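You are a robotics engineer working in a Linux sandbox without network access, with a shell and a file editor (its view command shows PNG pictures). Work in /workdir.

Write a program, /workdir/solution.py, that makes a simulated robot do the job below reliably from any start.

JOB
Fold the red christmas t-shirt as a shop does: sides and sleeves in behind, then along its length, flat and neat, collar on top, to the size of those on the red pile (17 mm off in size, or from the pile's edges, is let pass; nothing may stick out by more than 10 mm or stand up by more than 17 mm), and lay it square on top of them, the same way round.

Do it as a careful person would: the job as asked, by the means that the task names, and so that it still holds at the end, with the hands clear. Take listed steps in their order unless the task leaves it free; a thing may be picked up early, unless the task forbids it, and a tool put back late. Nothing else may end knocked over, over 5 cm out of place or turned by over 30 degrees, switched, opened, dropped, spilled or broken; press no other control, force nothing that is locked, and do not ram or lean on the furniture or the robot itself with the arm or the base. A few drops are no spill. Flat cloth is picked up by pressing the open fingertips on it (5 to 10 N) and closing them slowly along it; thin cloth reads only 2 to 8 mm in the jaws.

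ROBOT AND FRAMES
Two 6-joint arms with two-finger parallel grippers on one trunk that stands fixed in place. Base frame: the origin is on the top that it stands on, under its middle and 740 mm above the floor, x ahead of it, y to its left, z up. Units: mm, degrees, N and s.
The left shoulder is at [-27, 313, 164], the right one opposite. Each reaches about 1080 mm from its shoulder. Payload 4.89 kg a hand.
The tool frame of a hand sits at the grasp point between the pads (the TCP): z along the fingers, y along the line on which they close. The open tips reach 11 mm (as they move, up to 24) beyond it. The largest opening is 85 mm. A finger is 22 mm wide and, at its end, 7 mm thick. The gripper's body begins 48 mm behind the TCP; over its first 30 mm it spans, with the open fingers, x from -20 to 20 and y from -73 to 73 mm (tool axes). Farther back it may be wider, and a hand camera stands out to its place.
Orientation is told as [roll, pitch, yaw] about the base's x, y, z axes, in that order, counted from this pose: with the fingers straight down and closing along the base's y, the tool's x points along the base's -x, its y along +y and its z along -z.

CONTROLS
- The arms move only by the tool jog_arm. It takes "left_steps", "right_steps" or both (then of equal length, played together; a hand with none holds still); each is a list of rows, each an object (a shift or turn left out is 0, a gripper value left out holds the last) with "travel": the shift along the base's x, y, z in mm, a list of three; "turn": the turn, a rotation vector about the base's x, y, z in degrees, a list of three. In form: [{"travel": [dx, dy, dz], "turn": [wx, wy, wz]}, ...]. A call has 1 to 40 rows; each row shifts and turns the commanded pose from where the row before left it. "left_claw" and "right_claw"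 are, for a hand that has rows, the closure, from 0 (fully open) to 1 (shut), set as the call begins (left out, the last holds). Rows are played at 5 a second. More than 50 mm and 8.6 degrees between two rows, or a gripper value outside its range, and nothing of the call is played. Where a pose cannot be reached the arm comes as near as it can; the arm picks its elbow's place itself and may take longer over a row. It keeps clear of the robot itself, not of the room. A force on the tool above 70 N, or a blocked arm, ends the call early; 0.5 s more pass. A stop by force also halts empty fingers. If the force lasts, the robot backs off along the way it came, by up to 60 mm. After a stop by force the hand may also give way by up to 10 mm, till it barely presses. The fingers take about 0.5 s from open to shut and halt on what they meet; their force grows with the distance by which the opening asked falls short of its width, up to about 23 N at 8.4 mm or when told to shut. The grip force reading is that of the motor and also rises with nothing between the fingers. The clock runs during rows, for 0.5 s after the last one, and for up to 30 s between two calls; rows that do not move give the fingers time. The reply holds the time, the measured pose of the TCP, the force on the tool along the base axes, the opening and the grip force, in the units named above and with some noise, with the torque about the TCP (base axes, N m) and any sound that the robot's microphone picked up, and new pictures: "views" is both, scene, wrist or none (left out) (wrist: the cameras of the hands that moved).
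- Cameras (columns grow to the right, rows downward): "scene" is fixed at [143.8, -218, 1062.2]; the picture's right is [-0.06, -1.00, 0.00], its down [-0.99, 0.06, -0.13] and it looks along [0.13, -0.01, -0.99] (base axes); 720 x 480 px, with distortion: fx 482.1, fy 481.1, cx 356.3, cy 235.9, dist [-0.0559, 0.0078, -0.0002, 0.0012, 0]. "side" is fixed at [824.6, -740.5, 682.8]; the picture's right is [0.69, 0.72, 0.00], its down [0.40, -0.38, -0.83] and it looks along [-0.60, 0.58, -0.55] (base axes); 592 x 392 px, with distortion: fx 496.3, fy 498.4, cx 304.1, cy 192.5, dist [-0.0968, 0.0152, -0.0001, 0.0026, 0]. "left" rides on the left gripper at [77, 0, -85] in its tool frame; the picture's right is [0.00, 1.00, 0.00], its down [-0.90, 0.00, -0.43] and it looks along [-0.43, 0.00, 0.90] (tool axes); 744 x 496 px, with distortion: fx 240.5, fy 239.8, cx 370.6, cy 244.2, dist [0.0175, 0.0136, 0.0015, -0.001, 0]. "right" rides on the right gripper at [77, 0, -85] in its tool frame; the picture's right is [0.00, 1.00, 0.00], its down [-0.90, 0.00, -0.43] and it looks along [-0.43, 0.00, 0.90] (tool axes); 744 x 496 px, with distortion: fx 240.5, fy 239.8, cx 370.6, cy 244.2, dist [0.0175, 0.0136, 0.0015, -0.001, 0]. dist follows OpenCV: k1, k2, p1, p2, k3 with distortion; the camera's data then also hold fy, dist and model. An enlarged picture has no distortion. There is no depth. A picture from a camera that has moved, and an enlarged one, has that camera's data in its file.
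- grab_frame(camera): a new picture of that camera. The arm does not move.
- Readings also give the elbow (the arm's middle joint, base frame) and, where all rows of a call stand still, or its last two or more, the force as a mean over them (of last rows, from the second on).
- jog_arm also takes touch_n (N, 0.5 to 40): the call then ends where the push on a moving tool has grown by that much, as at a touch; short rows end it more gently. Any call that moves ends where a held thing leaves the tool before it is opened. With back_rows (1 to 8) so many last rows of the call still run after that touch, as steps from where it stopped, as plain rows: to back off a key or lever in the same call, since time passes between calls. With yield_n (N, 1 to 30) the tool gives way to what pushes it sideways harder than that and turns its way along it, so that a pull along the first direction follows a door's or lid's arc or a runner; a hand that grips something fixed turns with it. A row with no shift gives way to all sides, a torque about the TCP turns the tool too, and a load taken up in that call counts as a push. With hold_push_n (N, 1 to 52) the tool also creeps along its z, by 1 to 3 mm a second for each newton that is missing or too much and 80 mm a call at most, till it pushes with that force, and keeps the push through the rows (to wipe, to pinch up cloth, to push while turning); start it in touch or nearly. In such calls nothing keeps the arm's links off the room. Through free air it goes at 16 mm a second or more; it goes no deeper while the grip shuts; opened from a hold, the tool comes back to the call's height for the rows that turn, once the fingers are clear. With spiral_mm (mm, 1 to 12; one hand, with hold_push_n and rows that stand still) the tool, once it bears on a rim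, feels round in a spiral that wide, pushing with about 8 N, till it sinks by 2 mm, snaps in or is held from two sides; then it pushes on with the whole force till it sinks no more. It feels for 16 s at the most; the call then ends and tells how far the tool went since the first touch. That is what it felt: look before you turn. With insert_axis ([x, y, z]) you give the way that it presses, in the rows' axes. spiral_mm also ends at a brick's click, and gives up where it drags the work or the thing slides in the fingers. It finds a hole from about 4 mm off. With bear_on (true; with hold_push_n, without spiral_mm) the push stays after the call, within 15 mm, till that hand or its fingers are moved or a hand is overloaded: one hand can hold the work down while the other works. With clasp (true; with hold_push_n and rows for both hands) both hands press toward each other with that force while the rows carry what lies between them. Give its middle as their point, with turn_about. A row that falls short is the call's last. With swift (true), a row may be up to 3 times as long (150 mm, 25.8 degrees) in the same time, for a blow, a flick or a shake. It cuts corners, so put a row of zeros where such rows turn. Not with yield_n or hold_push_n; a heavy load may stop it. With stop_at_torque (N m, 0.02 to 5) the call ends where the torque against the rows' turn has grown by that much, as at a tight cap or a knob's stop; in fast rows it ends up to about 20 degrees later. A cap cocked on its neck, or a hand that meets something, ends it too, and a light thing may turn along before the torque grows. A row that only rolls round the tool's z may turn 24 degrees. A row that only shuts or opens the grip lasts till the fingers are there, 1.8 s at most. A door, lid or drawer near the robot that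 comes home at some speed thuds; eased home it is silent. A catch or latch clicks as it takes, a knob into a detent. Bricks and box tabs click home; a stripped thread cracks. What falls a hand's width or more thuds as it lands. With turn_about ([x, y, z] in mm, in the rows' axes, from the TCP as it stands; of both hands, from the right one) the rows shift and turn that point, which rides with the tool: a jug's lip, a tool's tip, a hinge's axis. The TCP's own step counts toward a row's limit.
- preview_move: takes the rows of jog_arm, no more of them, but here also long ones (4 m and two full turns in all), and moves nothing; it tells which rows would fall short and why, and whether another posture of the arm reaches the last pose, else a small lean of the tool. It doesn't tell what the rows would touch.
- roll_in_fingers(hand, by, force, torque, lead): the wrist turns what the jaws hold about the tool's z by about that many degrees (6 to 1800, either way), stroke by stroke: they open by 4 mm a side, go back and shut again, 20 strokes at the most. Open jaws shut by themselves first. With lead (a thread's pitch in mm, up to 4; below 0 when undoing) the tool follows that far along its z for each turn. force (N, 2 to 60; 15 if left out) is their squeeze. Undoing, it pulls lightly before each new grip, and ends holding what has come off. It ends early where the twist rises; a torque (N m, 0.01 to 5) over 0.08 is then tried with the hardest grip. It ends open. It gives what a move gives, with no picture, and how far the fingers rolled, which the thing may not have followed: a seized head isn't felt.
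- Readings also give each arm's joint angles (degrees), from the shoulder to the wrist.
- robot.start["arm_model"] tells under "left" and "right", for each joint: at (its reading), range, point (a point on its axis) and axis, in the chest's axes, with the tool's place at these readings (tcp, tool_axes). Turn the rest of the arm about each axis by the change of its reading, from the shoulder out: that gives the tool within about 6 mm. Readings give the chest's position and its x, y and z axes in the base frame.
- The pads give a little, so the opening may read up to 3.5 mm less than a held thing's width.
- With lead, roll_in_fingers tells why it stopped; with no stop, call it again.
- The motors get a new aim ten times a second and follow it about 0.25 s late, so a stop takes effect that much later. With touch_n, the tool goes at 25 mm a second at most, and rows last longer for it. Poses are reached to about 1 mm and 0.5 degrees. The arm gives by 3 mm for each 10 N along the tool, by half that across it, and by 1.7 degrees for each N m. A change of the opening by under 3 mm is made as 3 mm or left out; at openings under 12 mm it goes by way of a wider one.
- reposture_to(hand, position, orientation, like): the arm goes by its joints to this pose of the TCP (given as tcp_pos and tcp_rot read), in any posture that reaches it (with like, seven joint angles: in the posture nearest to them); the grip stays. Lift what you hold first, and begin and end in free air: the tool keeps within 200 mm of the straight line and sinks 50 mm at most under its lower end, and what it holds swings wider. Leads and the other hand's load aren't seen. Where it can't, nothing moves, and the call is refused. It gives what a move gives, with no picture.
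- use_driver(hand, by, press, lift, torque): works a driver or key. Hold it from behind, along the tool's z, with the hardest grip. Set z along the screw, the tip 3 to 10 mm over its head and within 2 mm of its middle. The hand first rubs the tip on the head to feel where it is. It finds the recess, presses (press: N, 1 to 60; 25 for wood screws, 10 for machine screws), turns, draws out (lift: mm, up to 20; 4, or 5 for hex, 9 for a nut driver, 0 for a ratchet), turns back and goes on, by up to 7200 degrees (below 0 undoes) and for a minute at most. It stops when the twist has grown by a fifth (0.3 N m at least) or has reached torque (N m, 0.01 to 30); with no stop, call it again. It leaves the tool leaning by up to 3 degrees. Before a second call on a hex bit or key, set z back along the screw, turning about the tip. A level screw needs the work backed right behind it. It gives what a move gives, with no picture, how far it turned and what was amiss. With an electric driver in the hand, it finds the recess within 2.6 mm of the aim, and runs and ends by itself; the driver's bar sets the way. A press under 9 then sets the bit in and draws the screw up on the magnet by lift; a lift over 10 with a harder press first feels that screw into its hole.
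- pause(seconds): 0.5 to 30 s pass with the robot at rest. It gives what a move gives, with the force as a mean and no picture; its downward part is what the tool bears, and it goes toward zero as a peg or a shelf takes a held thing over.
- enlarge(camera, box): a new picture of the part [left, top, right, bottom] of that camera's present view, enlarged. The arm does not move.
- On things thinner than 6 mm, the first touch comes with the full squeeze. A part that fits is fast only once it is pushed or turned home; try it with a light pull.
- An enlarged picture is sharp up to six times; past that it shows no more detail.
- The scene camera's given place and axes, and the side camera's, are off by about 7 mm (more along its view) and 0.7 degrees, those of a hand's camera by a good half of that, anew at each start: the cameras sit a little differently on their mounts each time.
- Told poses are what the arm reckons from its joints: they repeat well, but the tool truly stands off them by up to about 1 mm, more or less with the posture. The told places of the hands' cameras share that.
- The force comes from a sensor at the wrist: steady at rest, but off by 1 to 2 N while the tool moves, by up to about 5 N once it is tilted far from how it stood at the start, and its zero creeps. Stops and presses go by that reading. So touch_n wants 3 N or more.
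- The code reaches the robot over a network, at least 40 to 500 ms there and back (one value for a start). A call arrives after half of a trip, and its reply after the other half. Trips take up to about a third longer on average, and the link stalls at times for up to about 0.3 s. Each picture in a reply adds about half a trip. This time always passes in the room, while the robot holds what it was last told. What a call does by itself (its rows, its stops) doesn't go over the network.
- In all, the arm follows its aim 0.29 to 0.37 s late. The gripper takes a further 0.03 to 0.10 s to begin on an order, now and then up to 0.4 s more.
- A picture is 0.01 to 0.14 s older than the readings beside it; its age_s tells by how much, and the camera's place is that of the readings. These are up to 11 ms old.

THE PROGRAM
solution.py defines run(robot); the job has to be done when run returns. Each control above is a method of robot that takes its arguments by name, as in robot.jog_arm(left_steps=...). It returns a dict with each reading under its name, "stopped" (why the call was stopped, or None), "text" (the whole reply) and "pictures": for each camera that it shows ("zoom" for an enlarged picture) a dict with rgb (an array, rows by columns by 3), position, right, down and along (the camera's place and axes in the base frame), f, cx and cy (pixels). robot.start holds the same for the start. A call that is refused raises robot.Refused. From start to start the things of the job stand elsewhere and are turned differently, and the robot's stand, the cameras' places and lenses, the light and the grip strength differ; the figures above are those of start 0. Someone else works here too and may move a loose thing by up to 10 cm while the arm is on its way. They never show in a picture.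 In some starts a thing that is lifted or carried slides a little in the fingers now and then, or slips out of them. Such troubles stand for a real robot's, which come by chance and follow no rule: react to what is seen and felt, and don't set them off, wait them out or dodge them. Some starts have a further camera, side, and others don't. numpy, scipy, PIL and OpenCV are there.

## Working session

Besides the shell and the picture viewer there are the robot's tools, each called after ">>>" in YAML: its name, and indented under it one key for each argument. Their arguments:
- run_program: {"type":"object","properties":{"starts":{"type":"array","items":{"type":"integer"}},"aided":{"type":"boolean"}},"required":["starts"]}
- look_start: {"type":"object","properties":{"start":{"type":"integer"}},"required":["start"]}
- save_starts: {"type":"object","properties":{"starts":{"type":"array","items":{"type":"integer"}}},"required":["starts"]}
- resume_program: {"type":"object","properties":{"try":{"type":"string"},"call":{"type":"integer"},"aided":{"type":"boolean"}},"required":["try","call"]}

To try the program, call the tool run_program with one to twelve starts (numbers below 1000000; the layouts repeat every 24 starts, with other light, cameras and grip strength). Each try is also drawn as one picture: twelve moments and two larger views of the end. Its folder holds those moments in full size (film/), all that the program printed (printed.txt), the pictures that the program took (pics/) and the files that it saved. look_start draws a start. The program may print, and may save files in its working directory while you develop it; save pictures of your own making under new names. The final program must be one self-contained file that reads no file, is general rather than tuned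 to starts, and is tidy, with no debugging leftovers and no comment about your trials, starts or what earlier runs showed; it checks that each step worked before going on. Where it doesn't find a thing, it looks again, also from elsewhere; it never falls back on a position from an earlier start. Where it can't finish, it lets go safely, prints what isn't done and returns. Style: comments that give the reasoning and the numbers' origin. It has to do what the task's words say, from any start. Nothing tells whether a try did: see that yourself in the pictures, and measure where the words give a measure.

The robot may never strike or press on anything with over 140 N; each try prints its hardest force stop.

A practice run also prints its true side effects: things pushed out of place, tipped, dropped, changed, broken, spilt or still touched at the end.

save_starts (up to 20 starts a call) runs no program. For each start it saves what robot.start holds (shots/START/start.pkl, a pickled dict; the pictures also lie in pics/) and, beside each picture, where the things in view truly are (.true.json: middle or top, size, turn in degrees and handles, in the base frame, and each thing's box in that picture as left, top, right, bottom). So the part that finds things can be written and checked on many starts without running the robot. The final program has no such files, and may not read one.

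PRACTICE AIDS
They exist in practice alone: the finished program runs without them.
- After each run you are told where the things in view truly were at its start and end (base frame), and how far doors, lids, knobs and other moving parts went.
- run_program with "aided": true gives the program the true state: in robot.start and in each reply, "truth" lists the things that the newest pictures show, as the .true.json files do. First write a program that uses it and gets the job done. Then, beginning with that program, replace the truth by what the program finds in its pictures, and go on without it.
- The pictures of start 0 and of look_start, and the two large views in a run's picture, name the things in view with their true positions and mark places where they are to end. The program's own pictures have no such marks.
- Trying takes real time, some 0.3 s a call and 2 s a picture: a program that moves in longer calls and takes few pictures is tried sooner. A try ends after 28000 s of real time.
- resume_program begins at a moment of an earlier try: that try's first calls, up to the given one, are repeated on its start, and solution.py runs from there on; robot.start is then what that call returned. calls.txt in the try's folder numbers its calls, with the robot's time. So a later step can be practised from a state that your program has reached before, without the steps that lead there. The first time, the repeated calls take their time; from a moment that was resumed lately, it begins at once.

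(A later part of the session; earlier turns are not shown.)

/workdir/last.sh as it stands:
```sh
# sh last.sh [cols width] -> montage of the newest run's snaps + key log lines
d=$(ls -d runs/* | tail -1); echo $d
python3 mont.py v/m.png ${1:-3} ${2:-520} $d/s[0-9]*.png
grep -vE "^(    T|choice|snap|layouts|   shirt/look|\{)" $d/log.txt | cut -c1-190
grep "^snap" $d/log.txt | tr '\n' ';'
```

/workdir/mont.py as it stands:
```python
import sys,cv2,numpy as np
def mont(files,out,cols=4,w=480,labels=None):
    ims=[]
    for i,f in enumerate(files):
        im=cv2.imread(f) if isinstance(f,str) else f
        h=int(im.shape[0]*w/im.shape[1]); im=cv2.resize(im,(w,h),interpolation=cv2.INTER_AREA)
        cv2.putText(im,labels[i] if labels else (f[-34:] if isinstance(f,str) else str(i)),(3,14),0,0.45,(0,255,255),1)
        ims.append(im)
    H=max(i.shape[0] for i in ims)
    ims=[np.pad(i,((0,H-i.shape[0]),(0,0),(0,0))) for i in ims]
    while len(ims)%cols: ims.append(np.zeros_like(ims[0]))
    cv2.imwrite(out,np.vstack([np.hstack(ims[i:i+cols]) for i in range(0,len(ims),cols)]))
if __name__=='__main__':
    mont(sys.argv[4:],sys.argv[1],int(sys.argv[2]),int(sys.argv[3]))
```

```bash
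cd /workdir; cat src/b_arm.py src/d_see.py; cat sheet.py; cat t2.py | head -80
```

```text
# ---------------------------------------------------------------------------
# The arms' shape. A hand's pose is six numbers: the place of the shut
# fingertips, the yaw, and the lean (degrees towards x and y) of the wrist.
# ---------------------------------------------------------------------------

TIP = 24.0                      # shut fingertips beyond the TCP (data sheet)
BASES = np.array([[60.0, 420.0, 0.0], [60.0, -420.0, 0.0]])
# Link lengths as robot.start["arm_model"] gives them.
SHOULDER_Z, UPPER_ARM, FOREARM, WRIST_OFFSET, WRIST_LINK, TOOL_LINK = 164, 425, 392.2, 133.3, 100, 242


def tool_axes(pose):
    yaw, lean = np.radians(pose[..., 3]), np.radians(pose[..., 4:6])
    tilt = length(lean)[..., None] + 1e-9
    k = np.concatenate([across(lean), 0 * tilt], -1) / tilt

    def tilted(x, y):
        v = np.stack([x, y, 0 * x], -1)
        along = (k * v).sum(-1, keepdims=True)
        return v * np.cos(tilt) + np.cross(k, v) * np.sin(tilt) + k * along * (1 - np.cos(tilt))

    x, y = tilted(-np.cos(yaw), -np.sin(yaw)), tilted(-np.sin(yaw), np.cos(yaw))
    return x, y, np.cross(x, y)


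def tcp_frame(pose):
    """The TCP's place, and its turn counted from the fingers-down pose."""
    x, y, z = tool_axes(pose)
    return pose[..., :3] - TIP * z, Rotation.from_matrix(np.stack([-x, y, -z], -1))


# Each link is a row of balls: (name, radius, count). The radii are those at
# which preview_move begins to report that the arm would meet the robot.
LINKS = [("shoulder", 90, 2), ("upper", 70, 8), ("elbow", 55, 3), ("forearm", 48, 9),
         ("wrist1", 44, 4), ("wrist2", 44, 3), ("wrist3", 44, 3), ("body", 38, 2),
         ("knuckles", 15, 5), ("finger", 11, 3), ("finger", 11, 3), ("camera", 15, 2)]
BALL_LINK = np.array([name for name, _, n in LINKS for _ in range(n)])
BALL_RADIUS = np.array([float(r) for _, r, n in LINKS for _ in range(n)])
# The robot's fixed parts: both bases, and the foot, bracket and pole between them.
STAND = [((60, 420, 20), (60, 420, 175), 100, 3), ((60, -420, 20), (60, -420, 175), 100, 3),
         ((0, 0, 10), (0, 0, 50), 55, 2), ((-80, 0, 78), (25, 0, 78), 28, 4),
         ((-8, 0, 80), (-200, 0, 790), 38, 18)]
STAND_BALLS = np.concatenate([np.linspace(a, b, n) for a, b, _, n in STAND])
STAND_RADIUS = np.array([float(r) for _, _, r, n in STAND for _ in range(n)])


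def arm_shape(hand, pose, gap):
    """The arm's balls, and how far (about mm) its joints are from their ends."""
    x, y, z = tool_axes(pose)
    side = (-1, 1)[hand]
    tcp = pose[..., :3] - TIP * z
    wrist3 = tcp - TOOL_LINK * z
    out = (wrist3 - BASES[hand])[..., :2]
    swing = angle(out) - side * np.degrees(np.arcsin(np.minimum(WRIST_OFFSET / length(out), 1)))
    ahead = np.concatenate([heading(swing), 0 * swing[..., None]], -1)
    inward = side * np.cross(UP, ahead)
    link = unit(side * np.cross(z, inward))
    wrist2 = wrist3 - WRIST_LINK * link
    shoulder = BASES[hand] + SHOULDER_Z * UP + 0 * tcp
    far, high = ((wrist2 - shoulder) * ahead).sum(-1), (wrist2 - shoulder)[..., 2]
    reach = np.hypot(far, high)
    rise = np.arctan2(high, far) + np.arccos(np.clip(
        (UPPER_ARM ** 2 + reach ** 2 - FOREARM ** 2) / (2 * UPPER_ARM * reach), -1, 1))
    elbow = shoulder + UPPER_ARM * (np.cos(rise)[..., None] * ahead + np.sin(rise)[..., None] * UP)
    wrist1 = wrist2 - WRIST_OFFSET * inward
    roll = np.degrees(np.arctan2(-(y * link).sum(-1), -(x * link).sum(-1)))
    roll = pose[..., 3] - swing + wrap(roll - pose[..., 3] + swing)
    knuckle, finger, end = (42 + 18 * gap / 85) * y, (gap / 2 + 6) * y, (12 - 12 * gap / 85) * z
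    ends = [(shoulder + 70 * inward, shoulder + 142 * inward),
            (shoulder + 138 * inward, elbow + 138 * inward),
            (elbow + 150 * inward, elbow + 7 * inward), (elbow + 7 * inward, wrist1 + 7 * inward),
            (wrist1 - 10 * inward, wrist2), (wrist2 - 20 * link, wrist3 - 30 * link),
            (wrist3 - 15 * z, tcp - 165 * z), (tcp - 130 * z, tcp - 95 * z),
            (tcp - 63 * z - knuckle, tcp - 63 * z + knuckle),
            (tcp - 35 * z + finger, tcp + end + finger), (tcp - 35 * z - finger, tcp + end - finger),
            (tcp + 80 * x - 92 * z, tcp + 50 * x - 110 * z)]
    balls = np.concatenate([np.linspace(a, b, n, axis=-2) for (a, b), (_, _, n) in zip(ends, LINKS)], -2)
    # A nearly straight elbow is slow, and the last joint ends at 175 degrees.
    slack = np.stack([810 - reach, reach - 130, 2 * (172 - np.abs(roll)), 2 * (165 - np.abs(swing))], -1)
    return balls, slack


def least_distances():
    """For each ball of the arms, how near each ball of the robot may come."""
    n = len(BALL_RADIUS)
    least = np.tile(BALL_RADIUS, 2)[:, None] + np.r_[BALL_RADIUS, BALL_RADIUS, STAND_RADIUS]
    root = np.isin(BALL_LINK, ("shoulder", "upper"))
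    hand = ~root & ~np.isin(BALL_LINK, ("elbow", "forearm", "wrist1"))
    tested = np.zeros(least.shape, bool)
    tested[:n, n:2 * n] = True
    for k in (0, n):
        tested[k:k + n, k:k + n] = np.outer(hand, root)
        tested[k:k + n, 2 * n:] = ~root[:, None]
    least[:n, n:2 * n] += 10        # two arms that move together lag unequally
    return np.where(tested, least, -1e3)


LEAST = least_distances()
IS_FINGER = np.tile(BALL_LINK == "finger", 2)


def crowding(poses, gaps, walls, margin):
    """For pairs of poses [n, 2, 6]: a penalty for links that come nearer than
    the margin to anything, its slope by each pose, and each pair's least room."""
    nudged = poses[None] + 0.1 * np.r_[np.zeros((1, 6)), np.eye(6)][:, None, None]
    shapes = [arm_shape(h, nudged[:, :, h], gaps[h]) for h in (0, 1)]
    balls = np.concatenate([s[0][0] for s in shapes], 1)
    count, n = balls.shape[:2]
    others = np.concatenate([balls, np.broadcast_to(STAND_BALLS, (count,) + STAND_BALLS.shape)], 1)
    square = ((balls ** 2).sum(-1)[:, :, None] + (others ** 2).sum(-1)[:, None]
              - 2 * balls @ others.transpose(0, 2, 1))
    s, i, j = np.nonzero(square < np.maximum(LEAST + margin, 0) ** 2 - 1e-3)
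    apart = balls[s, i] - others[s, j]
    depth = LEAST[i, j] + margin - length(apart)
    push = np.zeros(others.shape)
    np.add.at(push, (s, i), -2 * depth[:, None] * unit(apart))
    np.add.at(push, (s, j), 2 * depth[:, None] * unit(apart))
    push, penalty, worst = push[:, :n], (depth ** 2).sum(), np.zeros(count)
    np.maximum.at(worst, s, depth)
    radius = np.tile(BALL_RADIUS, 2)
    for normal, offset in walls + [(-UP, 0.0)]:
        depth = np.maximum(balls @ normal + radius + margin - offset, 0)
        if normal[2]:
            depth[:, IS_FINGER] = 0
        push += 2 * depth[..., None] * normal
        penalty, worst = penalty + (depth ** 2).sum(), np.maximum(worst, depth.max(1))
    slope = np.zeros(poses.shape)
    for h, (moved, slack) in enumerate(shapes):
        depth = np.maximum(margin - slack[0], 0)
        penalty, worst = penalty + (depth ** 2).sum(), np.maximum(worst, depth.max(1))
        slope[:, h] = 10 * (np.einsum("ksbx,sbx->sk", moved[1:] - moved[0], push[:, h * n // 2:(h + 1) * n // 2])
                            - np.einsum("ksb,sb->sk", slack[1:] - slack[0], 2 * depth))
    return penalty, slope, margin - worst


# How far a waypoint may give to make room, at the same cost each: mm in x, y,
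# z, then degrees of yaw, of lean across and of lean along the closing line.
PINCHING = (0, 0, 0, 5, 12, 4)
HOLDING = (0, 0, 0, 5, 15, 15)
ALOFT = (0, 0, 0, 12, 30, 30)
VIEWING = (25, 25, 15, 15, 5, 5)
PASSING = (100, 100, 30, 60, 30, 30)
IDLE = (150, 150, 80, 90, 30, 30)


def at(place, z, yaw, lean=(0, 0), give=HOLDING):
    """A waypoint: a pose, followed by how far it may give."""
    return np.r_[place[0], place[1], z, yaw, lean, give].astype(float)


def make_room(way, gaps, walls, margin=14.0):
    """Bend waypoints [n, 2, 12] as little as needed for the whole way to be
    free. Gives the poses, the cost of the bending and the least room."""
    wish, count = way[..., :6], len(way)
    basis = np.einsum("nhk,kl->nhkl", way[..., 6:], np.eye(6))
    basis[..., 4, 4:] = way[..., 10:11] * heading(wish[..., 3])
    basis[..., 5, 4:] = way[..., 11:12] * heading(wish[..., 3] + 90)
    step = np.diff(wish, axis=0)
    travel = length(step[..., :3]) + 2 * length(step[..., 3:])
    along = np.concatenate([[0]] + [k + np.arange(1, m + 1) / m for k, m in
                                    enumerate(np.ceil(travel.max(1) / 70 + 0.1))])
    blend = np.maximum(1 - np.abs(along[:, None] - np.arange(count)), 0)
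    # A change of 10 degrees in 100 mm costs as much as one unit of give.
    stiff = np.r_[0, 0, 0, 0.3, 1, 1] / (travel[..., None] + 10)

    def bent(x):
        return np.einsum("nhk,nhkl->nhl", x.reshape(count, 2, 6), basis)

    def cost(x):
        bend = bent(x)
        penalty, slope, _ = crowding(np.einsum("sn,nhk->shk", blend, wish + bend), gaps, walls, margin)
        slope = np.einsum("sn,shk->nhk", blend, slope) / 4
        change = np.diff(bend, axis=0)
        slope[1:] += 2 * stiff * change
        slope[:-1] -= 2 * stiff * change
        return (x @ x + penalty / 4 + (stiff * change ** 2).sum(),
                2 * x + np.einsum("nhl,nhkl->nhk", slope, basis).ravel())

    # Close to its own base an arm has to lean outwards, so the search starts there.
    out = wish[..., :2] - BASES[:, :2]
    lean = unit(out + (100, 0)) * np.maximum(300 - length(out), 0)[..., None] / 5
    first = np.zeros(wish.shape)
    first[..., 4:] = np.einsum("nhkl,nhl->nhk", basis[..., 4:, 4:], lean) / np.maximum(way[..., 10:], 15) ** 2
    first = min(first.ravel(), 0 * first.ravel(), key=lambda x: cost(x)[0])
    best = optimize.minimize(cost, first, jac=True, method="L-BFGS-B",
                             options={"maxiter": 90, "ftol": 1e-4})
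    poses = wish + bent(best.x)
    room = crowding(np.einsum("sn,nhk->shk", blend, poses), gaps, walls, margin)[2]
    if not way[0, :, 6:].any():     # from a tight place, any way that is no tighter will do
        room = room - min(room[0] - 1, 0)
    return poses, best.fun, room.min()

# ---------------------------------------------------------------------------
# Seeing. Pictures are redrawn as maps of a level plane, in base coordinates.
# ---------------------------------------------------------------------------

CELL = 1.5                      # mm; about a hand camera's pixel from 360 mm
MAP = np.stack(np.meshgrid(np.arange(-150, 720, CELL), np.arange(-680, 680, CELL), indexing="ij"), -1)
SPACING = 4.0                   # mm between the points of an outline


class Frame:
    """A place and a direction on the table: w counts along it, u to its right."""

    def __init__(self, origin, axis):
        self.origin, self.axis = np.array(origin, float), unit(axis)
        self.right = -across(self.axis)

    def __call__(self, u, w):
        return self.origin + np.multiply.outer(u, self.right) + np.multiply.outer(w, self.axis)

    def local(self, points):
        return (points - self.origin) @ np.stack([self.right, self.axis], -1)


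class Box(Frame):
    """The smallest rectangle round some points, its axis nearest to `hint`."""

    def __init__(self, points, hint):
        turn = cv2.minAreaRect(points.astype(np.float32))[2]
        axes = heading(turn + 90.0 * np.arange(4))
        super().__init__((0, 0), axes[np.argmax(axes @ hint)])
        inside = self.local(points)
        self.origin = self(*(inside.min(0) + inside.max(0)) / 2)
        self.size = np.ptp(inside, axis=0)

    def corners(self, margin=0.0):
        return self(*(np.array([[-1, -1], [1, -1], [1, 1], [-1, 1]]) * (self.size / 2 + margin)).T)

    def distance(self, points):
        """How far points lie outside the rectangle (below 0 inside)."""
        out = np.abs(self.local(points)) - self.size / 2
        return length(np.maximum(out, 0)) + np.minimum(out.max(-1), 0)


def cells(points):
    """Points as OpenCV wants them on a map."""
    return np.round((points - MAP[0, 0]) / CELL)[..., ::-1].astype(np.int32)


def filled(polygon):
    return cv2.fillPoly(np.zeros(MAP.shape[:2], np.uint8), [cells(polygon)], 1) > 0


def resampled(loop):
    """A closed line as evenly spaced points, anticlockwise."""
    if (across(loop) * np.roll(loop, -1, 0)).sum() < 0:
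        loop = loop[::-1]
    loop = np.r_[loop, loop[:1]]
    arc = np.r_[0, np.cumsum(length(np.diff(loop, axis=0)))]
    steps = np.arange(0, arc[-1] - SPACING / 2, SPACING)
    return np.stack([np.interp(steps, arc, loop[:, k]) for k in (0, 1)], -1)


def outward(loop, reach=2):
    return -across(unit(np.roll(loop, -reach, 0) - np.roll(loop, reach, 0)))


def outlines(mask, least_area):
    """The outlines of a mask's patches, largest first."""
    found = cv2.findContours(mask.astype(np.uint8), cv2.RETR_EXTERNAL, cv2.CHAIN_APPROX_NONE)[0]
    loops = []
    for contour in sorted(found, key=cv2.contourArea, reverse=True):
        if cv2.contourArea(contour) * CELL ** 2 >= least_area:
            loop = MAP[contour[:, 0, 1], contour[:, 0, 0]]
            loop = resampled(ndimage.gaussian_filter1d(loop, 1.0, axis=0, mode="wrap"))
            loops.append(loop + outward(loop) * CELL / 2)   # the contour runs through the last cells inside
    return loops


def redness(rgb):
    """About 0.7 on the cloth and near 0 on the table, in light and shade alike."""
    return (rgb[..., 0] - rgb[..., 1:].max(-1)) / (rgb[..., 0] + 8)


RED = 0.3                       # the redness of an even mix of cloth and table


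class View:
    """A picture with its camera; `mount` corrects the camera's told place
    (mm) and axes (degrees), and `balls` are the robot's links at the time."""

    def __init__(self, picture, mount=np.zeros(6), balls=STAND_BALLS, radii=STAND_RADIUS):
        self.picture, self.balls, self.radii = picture, balls, radii
        axes = np.stack([picture[k] for k in ("right", "down", "along")], -1)
        self.place = picture["position"] + axes @ mount[:3]
        self.axes = axes @ Rotation.from_rotvec(mount[3:], degrees=True).as_matrix()
        self.maps = {}

    def pixels(self, points, z):
        p = self.picture
        ray = (points - self.place[:2]) @ self.axes[:2] + (z - self.place[2]) * self.axes[2]
        x, y = (ray[..., k] / np.maximum(ray[..., 2], 1) for k in (0, 1))
        k1, k2, p1, p2, k3 = p.get("dist", np.zeros(5))
        r2 = np.minimum(x * x + y * y, 5)
        scale = 1 + r2 * (k1 + r2 * (k2 + r2 * k3))
        return (p["f"] * (x * scale + 2 * p1 * x * y + p2 * (r2 + 2 * x * x)) + p["cx"],
                p.get("fy", p["f"]) * (y * scale + p1 * (r2 + 2 * y * y) + 2 * p2 * x * y) + p["cy"])

    def map(self, z):
        """The colours of the plane at height z; black outside the picture."""
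        if z not in self.maps:
            columns, rows = (np.float32(v) for v in self.pixels(MAP, z))
            rgb = cv2.remap(np.float32(self.picture["rgb"]), columns, rows, cv2.INTER_LINEAR)
            self.maps[z] = cv2.GaussianBlur(rgb, (0, 0), 0.8)
        return self.maps[z]

    def red(self, z):
        return ndimage.binary_opening(redness(self.map(z)) > RED)

    def shows(self, points, z):
        """Whether points are in the picture and not behind the robot."""
        columns, rows = self.pixels(points, z)
        height, width = self.picture["rgb"].shape[:2]
        rays = np.c_[points, np.full(len(points), z)] - self.place
        balls = self.balls - self.place
        depth = unit(rays) @ balls.T
        hidden = ((depth > self.radii + 40) & (depth < length(rays)[:, None])
                  & (length(balls) ** 2 - depth ** 2 < self.radii ** 2)).any(1)
        return ~hidden & (columns > 5) & (columns < width - 5) & (rows > 5) & (rows < height - 5)

    def onto(self, points, z, new_z):
        """Where points of the map at height z lie if they truly are at new_z."""
        return self.place[:2] + (points - self.place[:2]) * (new_z - self.place[2]) / (z - self.place[2])

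    def trees(self, z):
        """The middles of the printed trees: green patches on a white disc."""
        rgb = self.map(z)
        green = (rgb[..., 1] - rgb[..., 0]) / (rgb[..., 1] + 8) > 0.13
        green &= rgb[..., 1] > rgb[..., 2]
        labels, count = ndimage.label(ndimage.binary_closing(ndimage.binary_opening(green), iterations=5))
        areas = np.bincount(labels.ravel()) * CELL ** 2
        return [MAP[labels == k].mean(0) for k in range(1, count + 1) if 500 < areas[k] < 5000]


# ---------------------------------------------------------------------------
# The shirt and the pile
# ---------------------------------------------------------------------------

# Half of the shirt as it lies flat, measured in pictures: u from its middle
# line, w from its hem.
HEM_CORNER, ARMPIT, CUFF_CORNER = np.array([160.0, 0]), np.array([162.0, 257]), np.array([200.0, 250])
SLEEVE_TIP, SHOULDER, NECK = np.array([243.0, 338]), np.array([130.0, 400]), np.array([47.0, 437])
HALF = np.array([HEM_CORNER, ARMPIT, CUFF_CORNER, SLEEVE_TIP, SHOULDER, NECK, (25, 429), (0, 427)])
PATTERN = resampled(np.r_[HALF, HALF[-2::-1] * (-1, 1)])
PRINT_RADIUS, PRINT_W = 67.0, 280.0
FOLDED = np.array([182.0, 222.0])   # only to know the pile by; its size is then measured


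def find_pile(view, z):
    """Among the printed trees, the one that a red rectangle surrounds best:
    (score from 0 to 1, the tree's place, the rectangle), or None."""
    u, w = (g.ravel() for g in np.meshgrid(np.arange(-125, 126, 6.0), np.arange(-145, 146, 6.0)))
    tree_w = -55.0                  # the tree lies this far from the pile's middle, away from the collar
    out = np.maximum(np.abs(u) - FOLDED[0] / 2, np.abs(w) - FOLDED[1] / 2)
    disc = np.hypot(u, w - tree_w) - PRINT_RADIUS
    inside, outside = (out < -6) & (disc > 6) & (w < 90), (out > 8) | (disc < -8)
    red, best = view.red(z), None
    for tree in view.trees(z):
        for turn in range(0, 360, 4):
            frame = Frame(tree - tree_w * heading(turn), heading(turn))
            column, row = np.clip(cells(frame(u, w)), 0, np.array(red.shape[::-1]) - 1).T
            score = red[row, column][inside].mean() - red[row, column][outside].mean()
            if best is None or score > best[0]:
                best = score, tree, frame
    if best is None:
        return None
    return best[0], best[1], Box(best[2](*(FOLDED / 2 * [[-1, -1], [1, -1], [1, 1], [-1, 1]]).T), best[2].axis)


def fit_pattern(outline, seen, flat_x, expected=None):
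    """Lay the flat pattern on an outline so that as much of it as possible
    agrees, near the expected frame if there is one. Only between the two
    flat_x need the cloth lie flat. Gives the pattern's frame and, for each of
    its points, how far off it is."""
    seen = seen & (outline[:, 0] > flat_x[0])
    tree, normals, pattern_normals = spatial.cKDTree(outline), outward(outline), outward(PATTERN)

    def compare(frame):
        points = frame(*PATTERN.T)
        turned = frame(*pattern_normals.T) - frame.origin
        off, nearest = tree.query(points)
        agrees = seen[nearest] & ((turned * normals[nearest]).sum(1) > 0.7)
        return points, nearest, np.where(agrees, off, 99)

    def settle(frame):
        for tolerance in (20, 14, 10, 7, 7):
            points, nearest, off = compare(frame)
            weight, normal, middle = np.exp(-(off / tolerance) ** 2 / 2), normals[nearest], points.mean(0)
            rows = np.c_[normal, (across(points - middle) * normal).sum(1) / 200]
            error = ((outline[nearest] - points) * normal).sum(1)
            step = np.linalg.solve((rows.T * weight) @ rows + 0.5 * np.eye(3), (rows.T * weight) @ error)
            frame = Frame(frame.origin + step[:2] + across(frame.origin - middle) * step[2] / 200,
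                          frame.axis + across(frame.axis) * step[2] / 200)
        points, _, off = compare(frame)
        stray = depth_in(PATTERN, frame.local(outline)) < -25
        missing = (depth_in(outline, points) < -20) & (points[:, 0] > flat_x[0] + 30) & (points[:, 0] < flat_x[1])
        return np.exp(-(off / 8) ** 2 / 2).sum() - 0.3 * stray.sum() - 0.4 * missing.sum(), frame, off

    if expected:
        return settle(expected)[1:]
    # Start wherever 160 mm of the outline look like the pattern round a corner.
    window, count = np.arange(-20, 21), len(outline)
    pieces = (outline @ (1, 1j))[(np.arange(count)[:, None] + window) % count]
    middles = pieces.mean(1)
    pieces = pieces - middles[:, None]
    fits = []
    for corner in [c * (side, 1) for c in (HEM_CORNER, SLEEVE_TIP, NECK) for side in (-1, 1)]:
        piece = (PATTERN @ (1, 1j))[(np.argmin(length(PATTERN - corner)) + window) % len(PATTERN)]
        match = pieces @ np.conj(piece - piece.mean())
        misfit = (np.abs(pieces) ** 2).sum(1) - 2 * np.abs(match)
        dips = np.flatnonzero(misfit == ndimage.minimum_filter1d(misfit, 15, mode="wrap"))
        for k in dips[np.argsort(misfit[dips])][:4]:
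            turn = match[k] / abs(match[k])
            origin = middles[k] - turn * piece.mean()
            fits.append(settle(Frame((origin.real, origin.imag), (-turn.imag, turn.real))))
    return max(fits, key=lambda fit: fit[0])[1:]


def depth_in(loop, points):
    """How far points lie inside an outline (below 0 outside)."""
    distance, nearest = spatial.cKDTree(loop).query(points)
    return distance * np.sign(((loop[nearest] - points) * outward(loop)[nearest]).sum(-1))


"""python3 sheet.py run out width cols start[:a-b]... -> one row of snaps per start"""
import sys,glob,cv2,numpy as np
from mont import mont
run,out,w,cols=sys.argv[1],sys.argv[2],int(sys.argv[3]),int(sys.argv[4]); pat=sys.argv[5].split(','); ims=[];L=[]
for k in sys.argv[6:]:
    fs=[f for f in sorted(glob.glob(f'runs/{run}_start{k}/s[0-9]*.png')) if any(p in f.split('/')[-1] for p in pat)]
    for f in fs:
        im=cv2.imread(f); h=max(im.shape[:2]); ims.append(np.pad(im,((0,h-im.shape[0]),(0,h-im.shape[1]),(0,0)))); L.append(f"{k} {f.split('/')[-1][1:-4]}")
mont(ims,out,cols,w,L)
"""dry run: kinematic robot, painted scene, scripted cloth"""
import sys,os,json,numpy as np
from fake import Fake
k=int(sys.argv[1]); os.makedirs(f'/tmp/f_start{k}',exist_ok=True); src=open('solution.py').read(); os.chdir(f'/tmp/f_start{k}'); open('log.txt','w'); os.system('rm -f s*.png')
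exec(src); P['attempts']=1; exec(open('/workdir/dbg.py').read())
for a in sys.argv[2:]: P[a.split('=')[0]]=float(a.split('=')[1])
PILES={0:(128,219,116),1:(194,184,114),2:(264,175,86),4:(217,195,62),5:(209,-223,-64),6:(308,364,91),7:(218,152,65),8:(145,-207,-95),9:(134,-227,-90),11:(197,-207,-83),13:(176,-175,-72),14:(251,-272,-74),16:(267,-276,-99),18:(90,-170,-90),19:(297,217,88),20:(264,-224,-70),21:(282,212,102),23:(264,-119,-109)}
try: PILES.update({int(a):b for a,b in json.load(open('/workdir/piles.json')).items()})
except Exception: pass
FA=LAY in (0,1,2,3,4,6,7,12,19,21); END={4:408,13:553,9:606,10:606,15:602,17:605,18:606}.get(LAY,450 if FA else 657)
px,py,pa=PILES[LAY]; PF=Frame((px,py),heading(pa+90.))
R=Fake(LAY); R.start['pictures'].pop('side',None); t=json.load(open(f'/workdir/shots/{LAY}/pics/000_scene.true.json'))['things']; t=[q for q in t if 'christmas' in q['name']]
c=np.array(t[0]['centre'][:2]) if t else np.array([230,-130*np.sign(py)]); CL=[c+heading(np.arange(0,360,30.)+LAY*40)*np.array([130,80,90,95,85,80,120,80,90,95,85,80])[:,None]]
def grab(camera):
    p=dict(R.start['pictures'][camera]); T=Rotation.from_euler('xyz',R.st[camera+'_tcp_rot'],degrees=True).as_matrix()*[-1,1,-1]
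    p.update(position=np.array(R.st[camera+'_tcp_pos'])+T@[77,0,-85],right=T@[0,1,0],down=T@unit([-.9,0,-.43]),along=T@unit([-.43,0,.9]))
    im=np.full((496,744,3),200,np.uint8); v=View(p)
    def poly(q,z,col):
        q=resampled(np.array(q,float)); cv2.fillPoly(im,[np.int32(np.stack(v.pixels(q,z),-1)*8)],col,cv2.LINE_AA,3)
    poly([(END,-500),(END+400,-500),(END+400,500),(END,500)],0,(150,160,190) if FA else (240,240,240))
    for q in CL: poly(q,3,(160,40,50))
    poly(PF(*(FOLDED/2*[[-1,-1],[1,-1],[1,1],[-1,1]]).T),42,(160,40,50)); ring=heading(np.arange(0,360,10.))
    poly(PF(0,-55)+67*ring,42,(220,215,200)); poly(PF(0,-55)+25*ring,42,(40,130,70)); p['rgb']=im
    return dict(R.st,pictures={camera:p})
R.grab_frame=grab
def hook(cls,name,before=None,after=None):
    f=getattr(cls,name)
    def g(s,*a,**k):
        if before: before(s,*a)
        r=f(s,*a,**k)
        if after: after(s,r,*a)
        return r
    setattr(cls,name,g)
def tail(s,choice,*a):
    if not s.holding and len(choice.hands)==1:
        sg=-np.sign(py); b=(sg*PF(*(FOLDED/2*[[-1,-1],[1,-1],[1,1],[-1,1]]).T)[:,1]).max(); x=min(380,END-(100 if FA else 188))
        CL[:]=[np.array([(x,sg*(b+165)),(x+40,sg*(b+230)),(x+40,sg*(b+380)),(x-40,sg*(b+380)),(x-40,sg*(b+230))])]
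hook(Arms,'pinch',tail)
def laid(s,r,*a):
    f=Frame((min(END-35,s.table.wall-110,460),r[1]),(-1,0)); CL[:]=[f(*np.array([(160,0),(162,240),(215,290),(-215,290),(-162,240),(-160,0)],float).T)]
hook(Spreader,'lay_towards_robot',after=laid)
S={}
def flat(s,r,*a):
    CL[:]=[min(s.layouts,key=lambda f:length(f(0,210)-r))(*PATTERN.T)]; S['lo'],S['hi']=-999,999
hook(Spreader,'lay_by_hem',after=flat)
def paint(f): CL[:]=[f(np.clip(PATTERN[:,0],S['lo'],S['hi']),PATTERN[:,1])]
def folded(s,r,sight,side,line,pulls): S['hi' if side>0 else 'lo']=side*line; paint(r)
hook(Folder,'fold_side',after=folded); hook(Folder,'slide_in',after=lambda s,r,*a:paint(r))
def packet(s,r,*a): CL[:]=[r(np.clip(PATTERN[:,0],-93,93),np.maximum(PATTERN[:,1]-208,0))]
hook(Folder,'fold_length',after=packet)
run(R); L=[l.strip() for l in open('log.txt') if not l.startswith(' ')]
print(k,'t',R.st['time_s'],L[-1],[l[7:-2].replace(', ','').replace(' (','(') for l in L if l.startswith('choice')],*[l for l in L if l.startswith(('TROUBLE','layouts'))])
if any(l.startswith('EXC') for l in L): print(open('log.txt').read()[-900:])
```

```bash
cd /workdir; sh last.sh 4 400 | tail -70
```

```text
runs/018_start20
ready? 0.89 [329.4, -107.6] 80.2 False
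outline [157.3, 202.7]
side -1 90.0 [146.3, 178] [0, 0] [308.7, -104] 80.2
   pinch/press 202.4 | [215,279,5,80,4,-19] F[-1,0,3] 30.4/0 | [187,-73,-1,-100,0,1] F[0,-1,7] 30.0/0
   pinch/press 203.3 | [215,279,4,80,4,-19] F[0,1,6] 30.4/0 | [187,-73,-1,-100,0,1] F[-1,-1,7] 29.6/0
   fold_side/pinch 204.3 | [215,279,5,80,4,-19] F[0,0,2] 2.8/3 | [187,-73,0,-100,0,1] F[2,1,6] 2.4/28
   fold_side/follow 207.5 | [354,262,9,80,3,-2] F[0,0,3] 2.0/28 | [254,-85,9,-100,0,0] F[0,0,1] 2.4/28
   fold_side/release 208.8 | [354,262,9,80,3,-2] F[1,0,0] 30.0/0 | [254,-85,9,-100,0,0] F[0,0,0] 30.4/0
   fold_side/release 211.0 | [389,256,59,80,3,-2] F[0,0,0] 30.0/0 | [289,-90,59,-100,0,0] F[0,0,0] 30.4/0
half [-12.9, 3.7] 2.2 [103, 104, 103, 102, 101, 100, 97, 95, 92, 91, 90, 91, 85]
outline [160.4, 164.5]
side 1 79.6 [149.4, 153.5] [-12.3, -50] [341.8, -112.2] 82.4
   pinch/press 220.8 | [521,229,-1,82,0,0] F[0,0,6] 30.4/0 | [470,-119,-1,-98,0,0] F[-1,-1,8] 30.8/1
   fold_side/pinch 221.9 | [521,229,0,82,0,0] F[-2,0,5] 3.2/8 | [470,-119,0,-98,0,0] F[-2,1,8] 2.4/29
   fold_side/follow 224.7 | [411,250,9,82,0,0] F[0,-1,0] 3.2/7 | [376,-107,9,-98,0,0] F[0,0,2] 2.4/29
   fold_side/release 225.8 | [411,250,9,82,0,0] F[0,-1,0] 30.0/0 | [376,-107,9,-98,0,0] F[0,0,0] 30.4/0
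   fold_side/release 227.9 | [376,254,59,82,0,0] F[0,1,-1] 30.4/0 | [341,-102,59,-98,0,0] F[0,0,-1] 30.4/0
strip [183.2, 445.6] [88, 90, 90, 91, 91, 92, 91, 90, 89, 88, 90, 91, 86] [85, 87, 90, 91, 92, 91, 90, 89, 89, 90, 90, 89, 88] (3.6, 422.1) (-0, 435.5)
   pinch/press 243.1 | [265,-91,3,-8,-6,2] F[-1,2,6] 34.4/0 | [387,-114,2,172,5,-2] F[-1,0,5] 34.8/0
   fold_length/pinch 244.2 | [265,-91,4,-8,-6,2] F[1,1,2] 2.4/29 | [387,-114,3,172,5,-2] F[0,1,5] 2.8/29
   fold_length/follow 248.6 | [317,266,20,-8,-1,1] F[1,-1,0] 2.4/29 | [440,248,20,172,1,-1] F[0,0,0] 2.8/29
   fold_length/release 249.8 | [317,266,20,-8,-1,1] F[1,0,0] 30.4/0 | [440,248,20,172,1,-1] F[0,0,0] 29.6/0
   fold_length/release 252.2 | [324,315,70,-8,-1,1] F[0,1,-2] 30.4/0 | [447,297,70,172,1,-1] F[0,0,0] 29.6/0
   measure_pile/look 258.3 | [380,462,260,-8,1,0] F[-1,1,-1] 30.4/0 | [379,-224,300,0,15,0] F[0,1,0] 85.2/0
pile [261.3, -227.3] -66.5 [178.9, 217.3] 38.0 [206.7, -251.1] [0, -59.6]
packet [187.7, 231.5] [[1, 206], [8, 221]] [93, 94, 93, 92, 93, 90] [90, 92, 94, 93, 90, 88]
   pinch/press 268.9 | [459,280,3,-7,8,-1] F[-2,1,2] 50.0/0 | [302,284,3,-7,-7,1] F[0,-1,6] 50.8/2
   pinch/press 269.7 | [459,280,1,-7,8,-1] F[-2,0,4] 50.4/1 | [302,284,2,-7,-7,1] F[0,-1,6] 50.8/2
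   lay_on_pile/pinch 271.4 | [459,280,4,-7,8,-1] F[0,0,6] 8.0/9 | [302,284,5,-7,-7,1] F[0,-1,6] 6.8/18
   lay_on_pile/follow 272.6 | [456,260,60,-7,8,1] F[0,0,-1] 8.0/9 | [300,264,60,-7,-7,-1] F[0,0,-1] 6.4/18
   lay_on_pile/follow 280.1 | [122,-203,257,103,21,15] F[0,3,0] 7.6/7 | [170,-352,257,114,41,24] F[1,2,1] 6.0/17
   lay_on_pile/follow 282.2 | [171,-182,178,107,17,12] F[-2,2,0] 7.6/7 | [220,-330,178,113,28,18] F[0,1,1] 6.0/17
   lay_on_pile/follow 284.1 | [243,-151,111,111,10,6] F[0,1,0] 7.6/7 | [292,-299,111,113,13,6] F[0,0,0] 6.0/17
   lay_on_pile/follow 285.8 | [302,-125,52,113,6,3] F[-2,-1,2] 8.0/9 | [351,-273,52,113,6,2] F[-3,-1,7] 6.8/19
   lay_on_pile/release 287.9 | [302,-125,52,113,6,3] F[-1,0,0] 30.0/0 | [351,-273,52,113,6,2] F[0,0,1] 30.4/0
   lay_on_pile/release 290.3 | [352,-103,102,113,6,3] F[0,1,-1] 30.0/0 | [401,-252,102,113,6,2] F[0,0,0] 30.4/0
   <module>/look 294.9 | [380,462,260,100,0,0] F[0,1,-1] 30.0/0 | [376,-227,300,0,15,0] F[0,0,0] 85.2/0
real 459.4 13.7
snap 1 shirt top 32.0;snap 2 half top 31.0;snap 3 strip top 34.0;snap 6 pile top 45.0;snap 7 packet top 45.0;snap 14 final top 80.0;# notes (dev)
```

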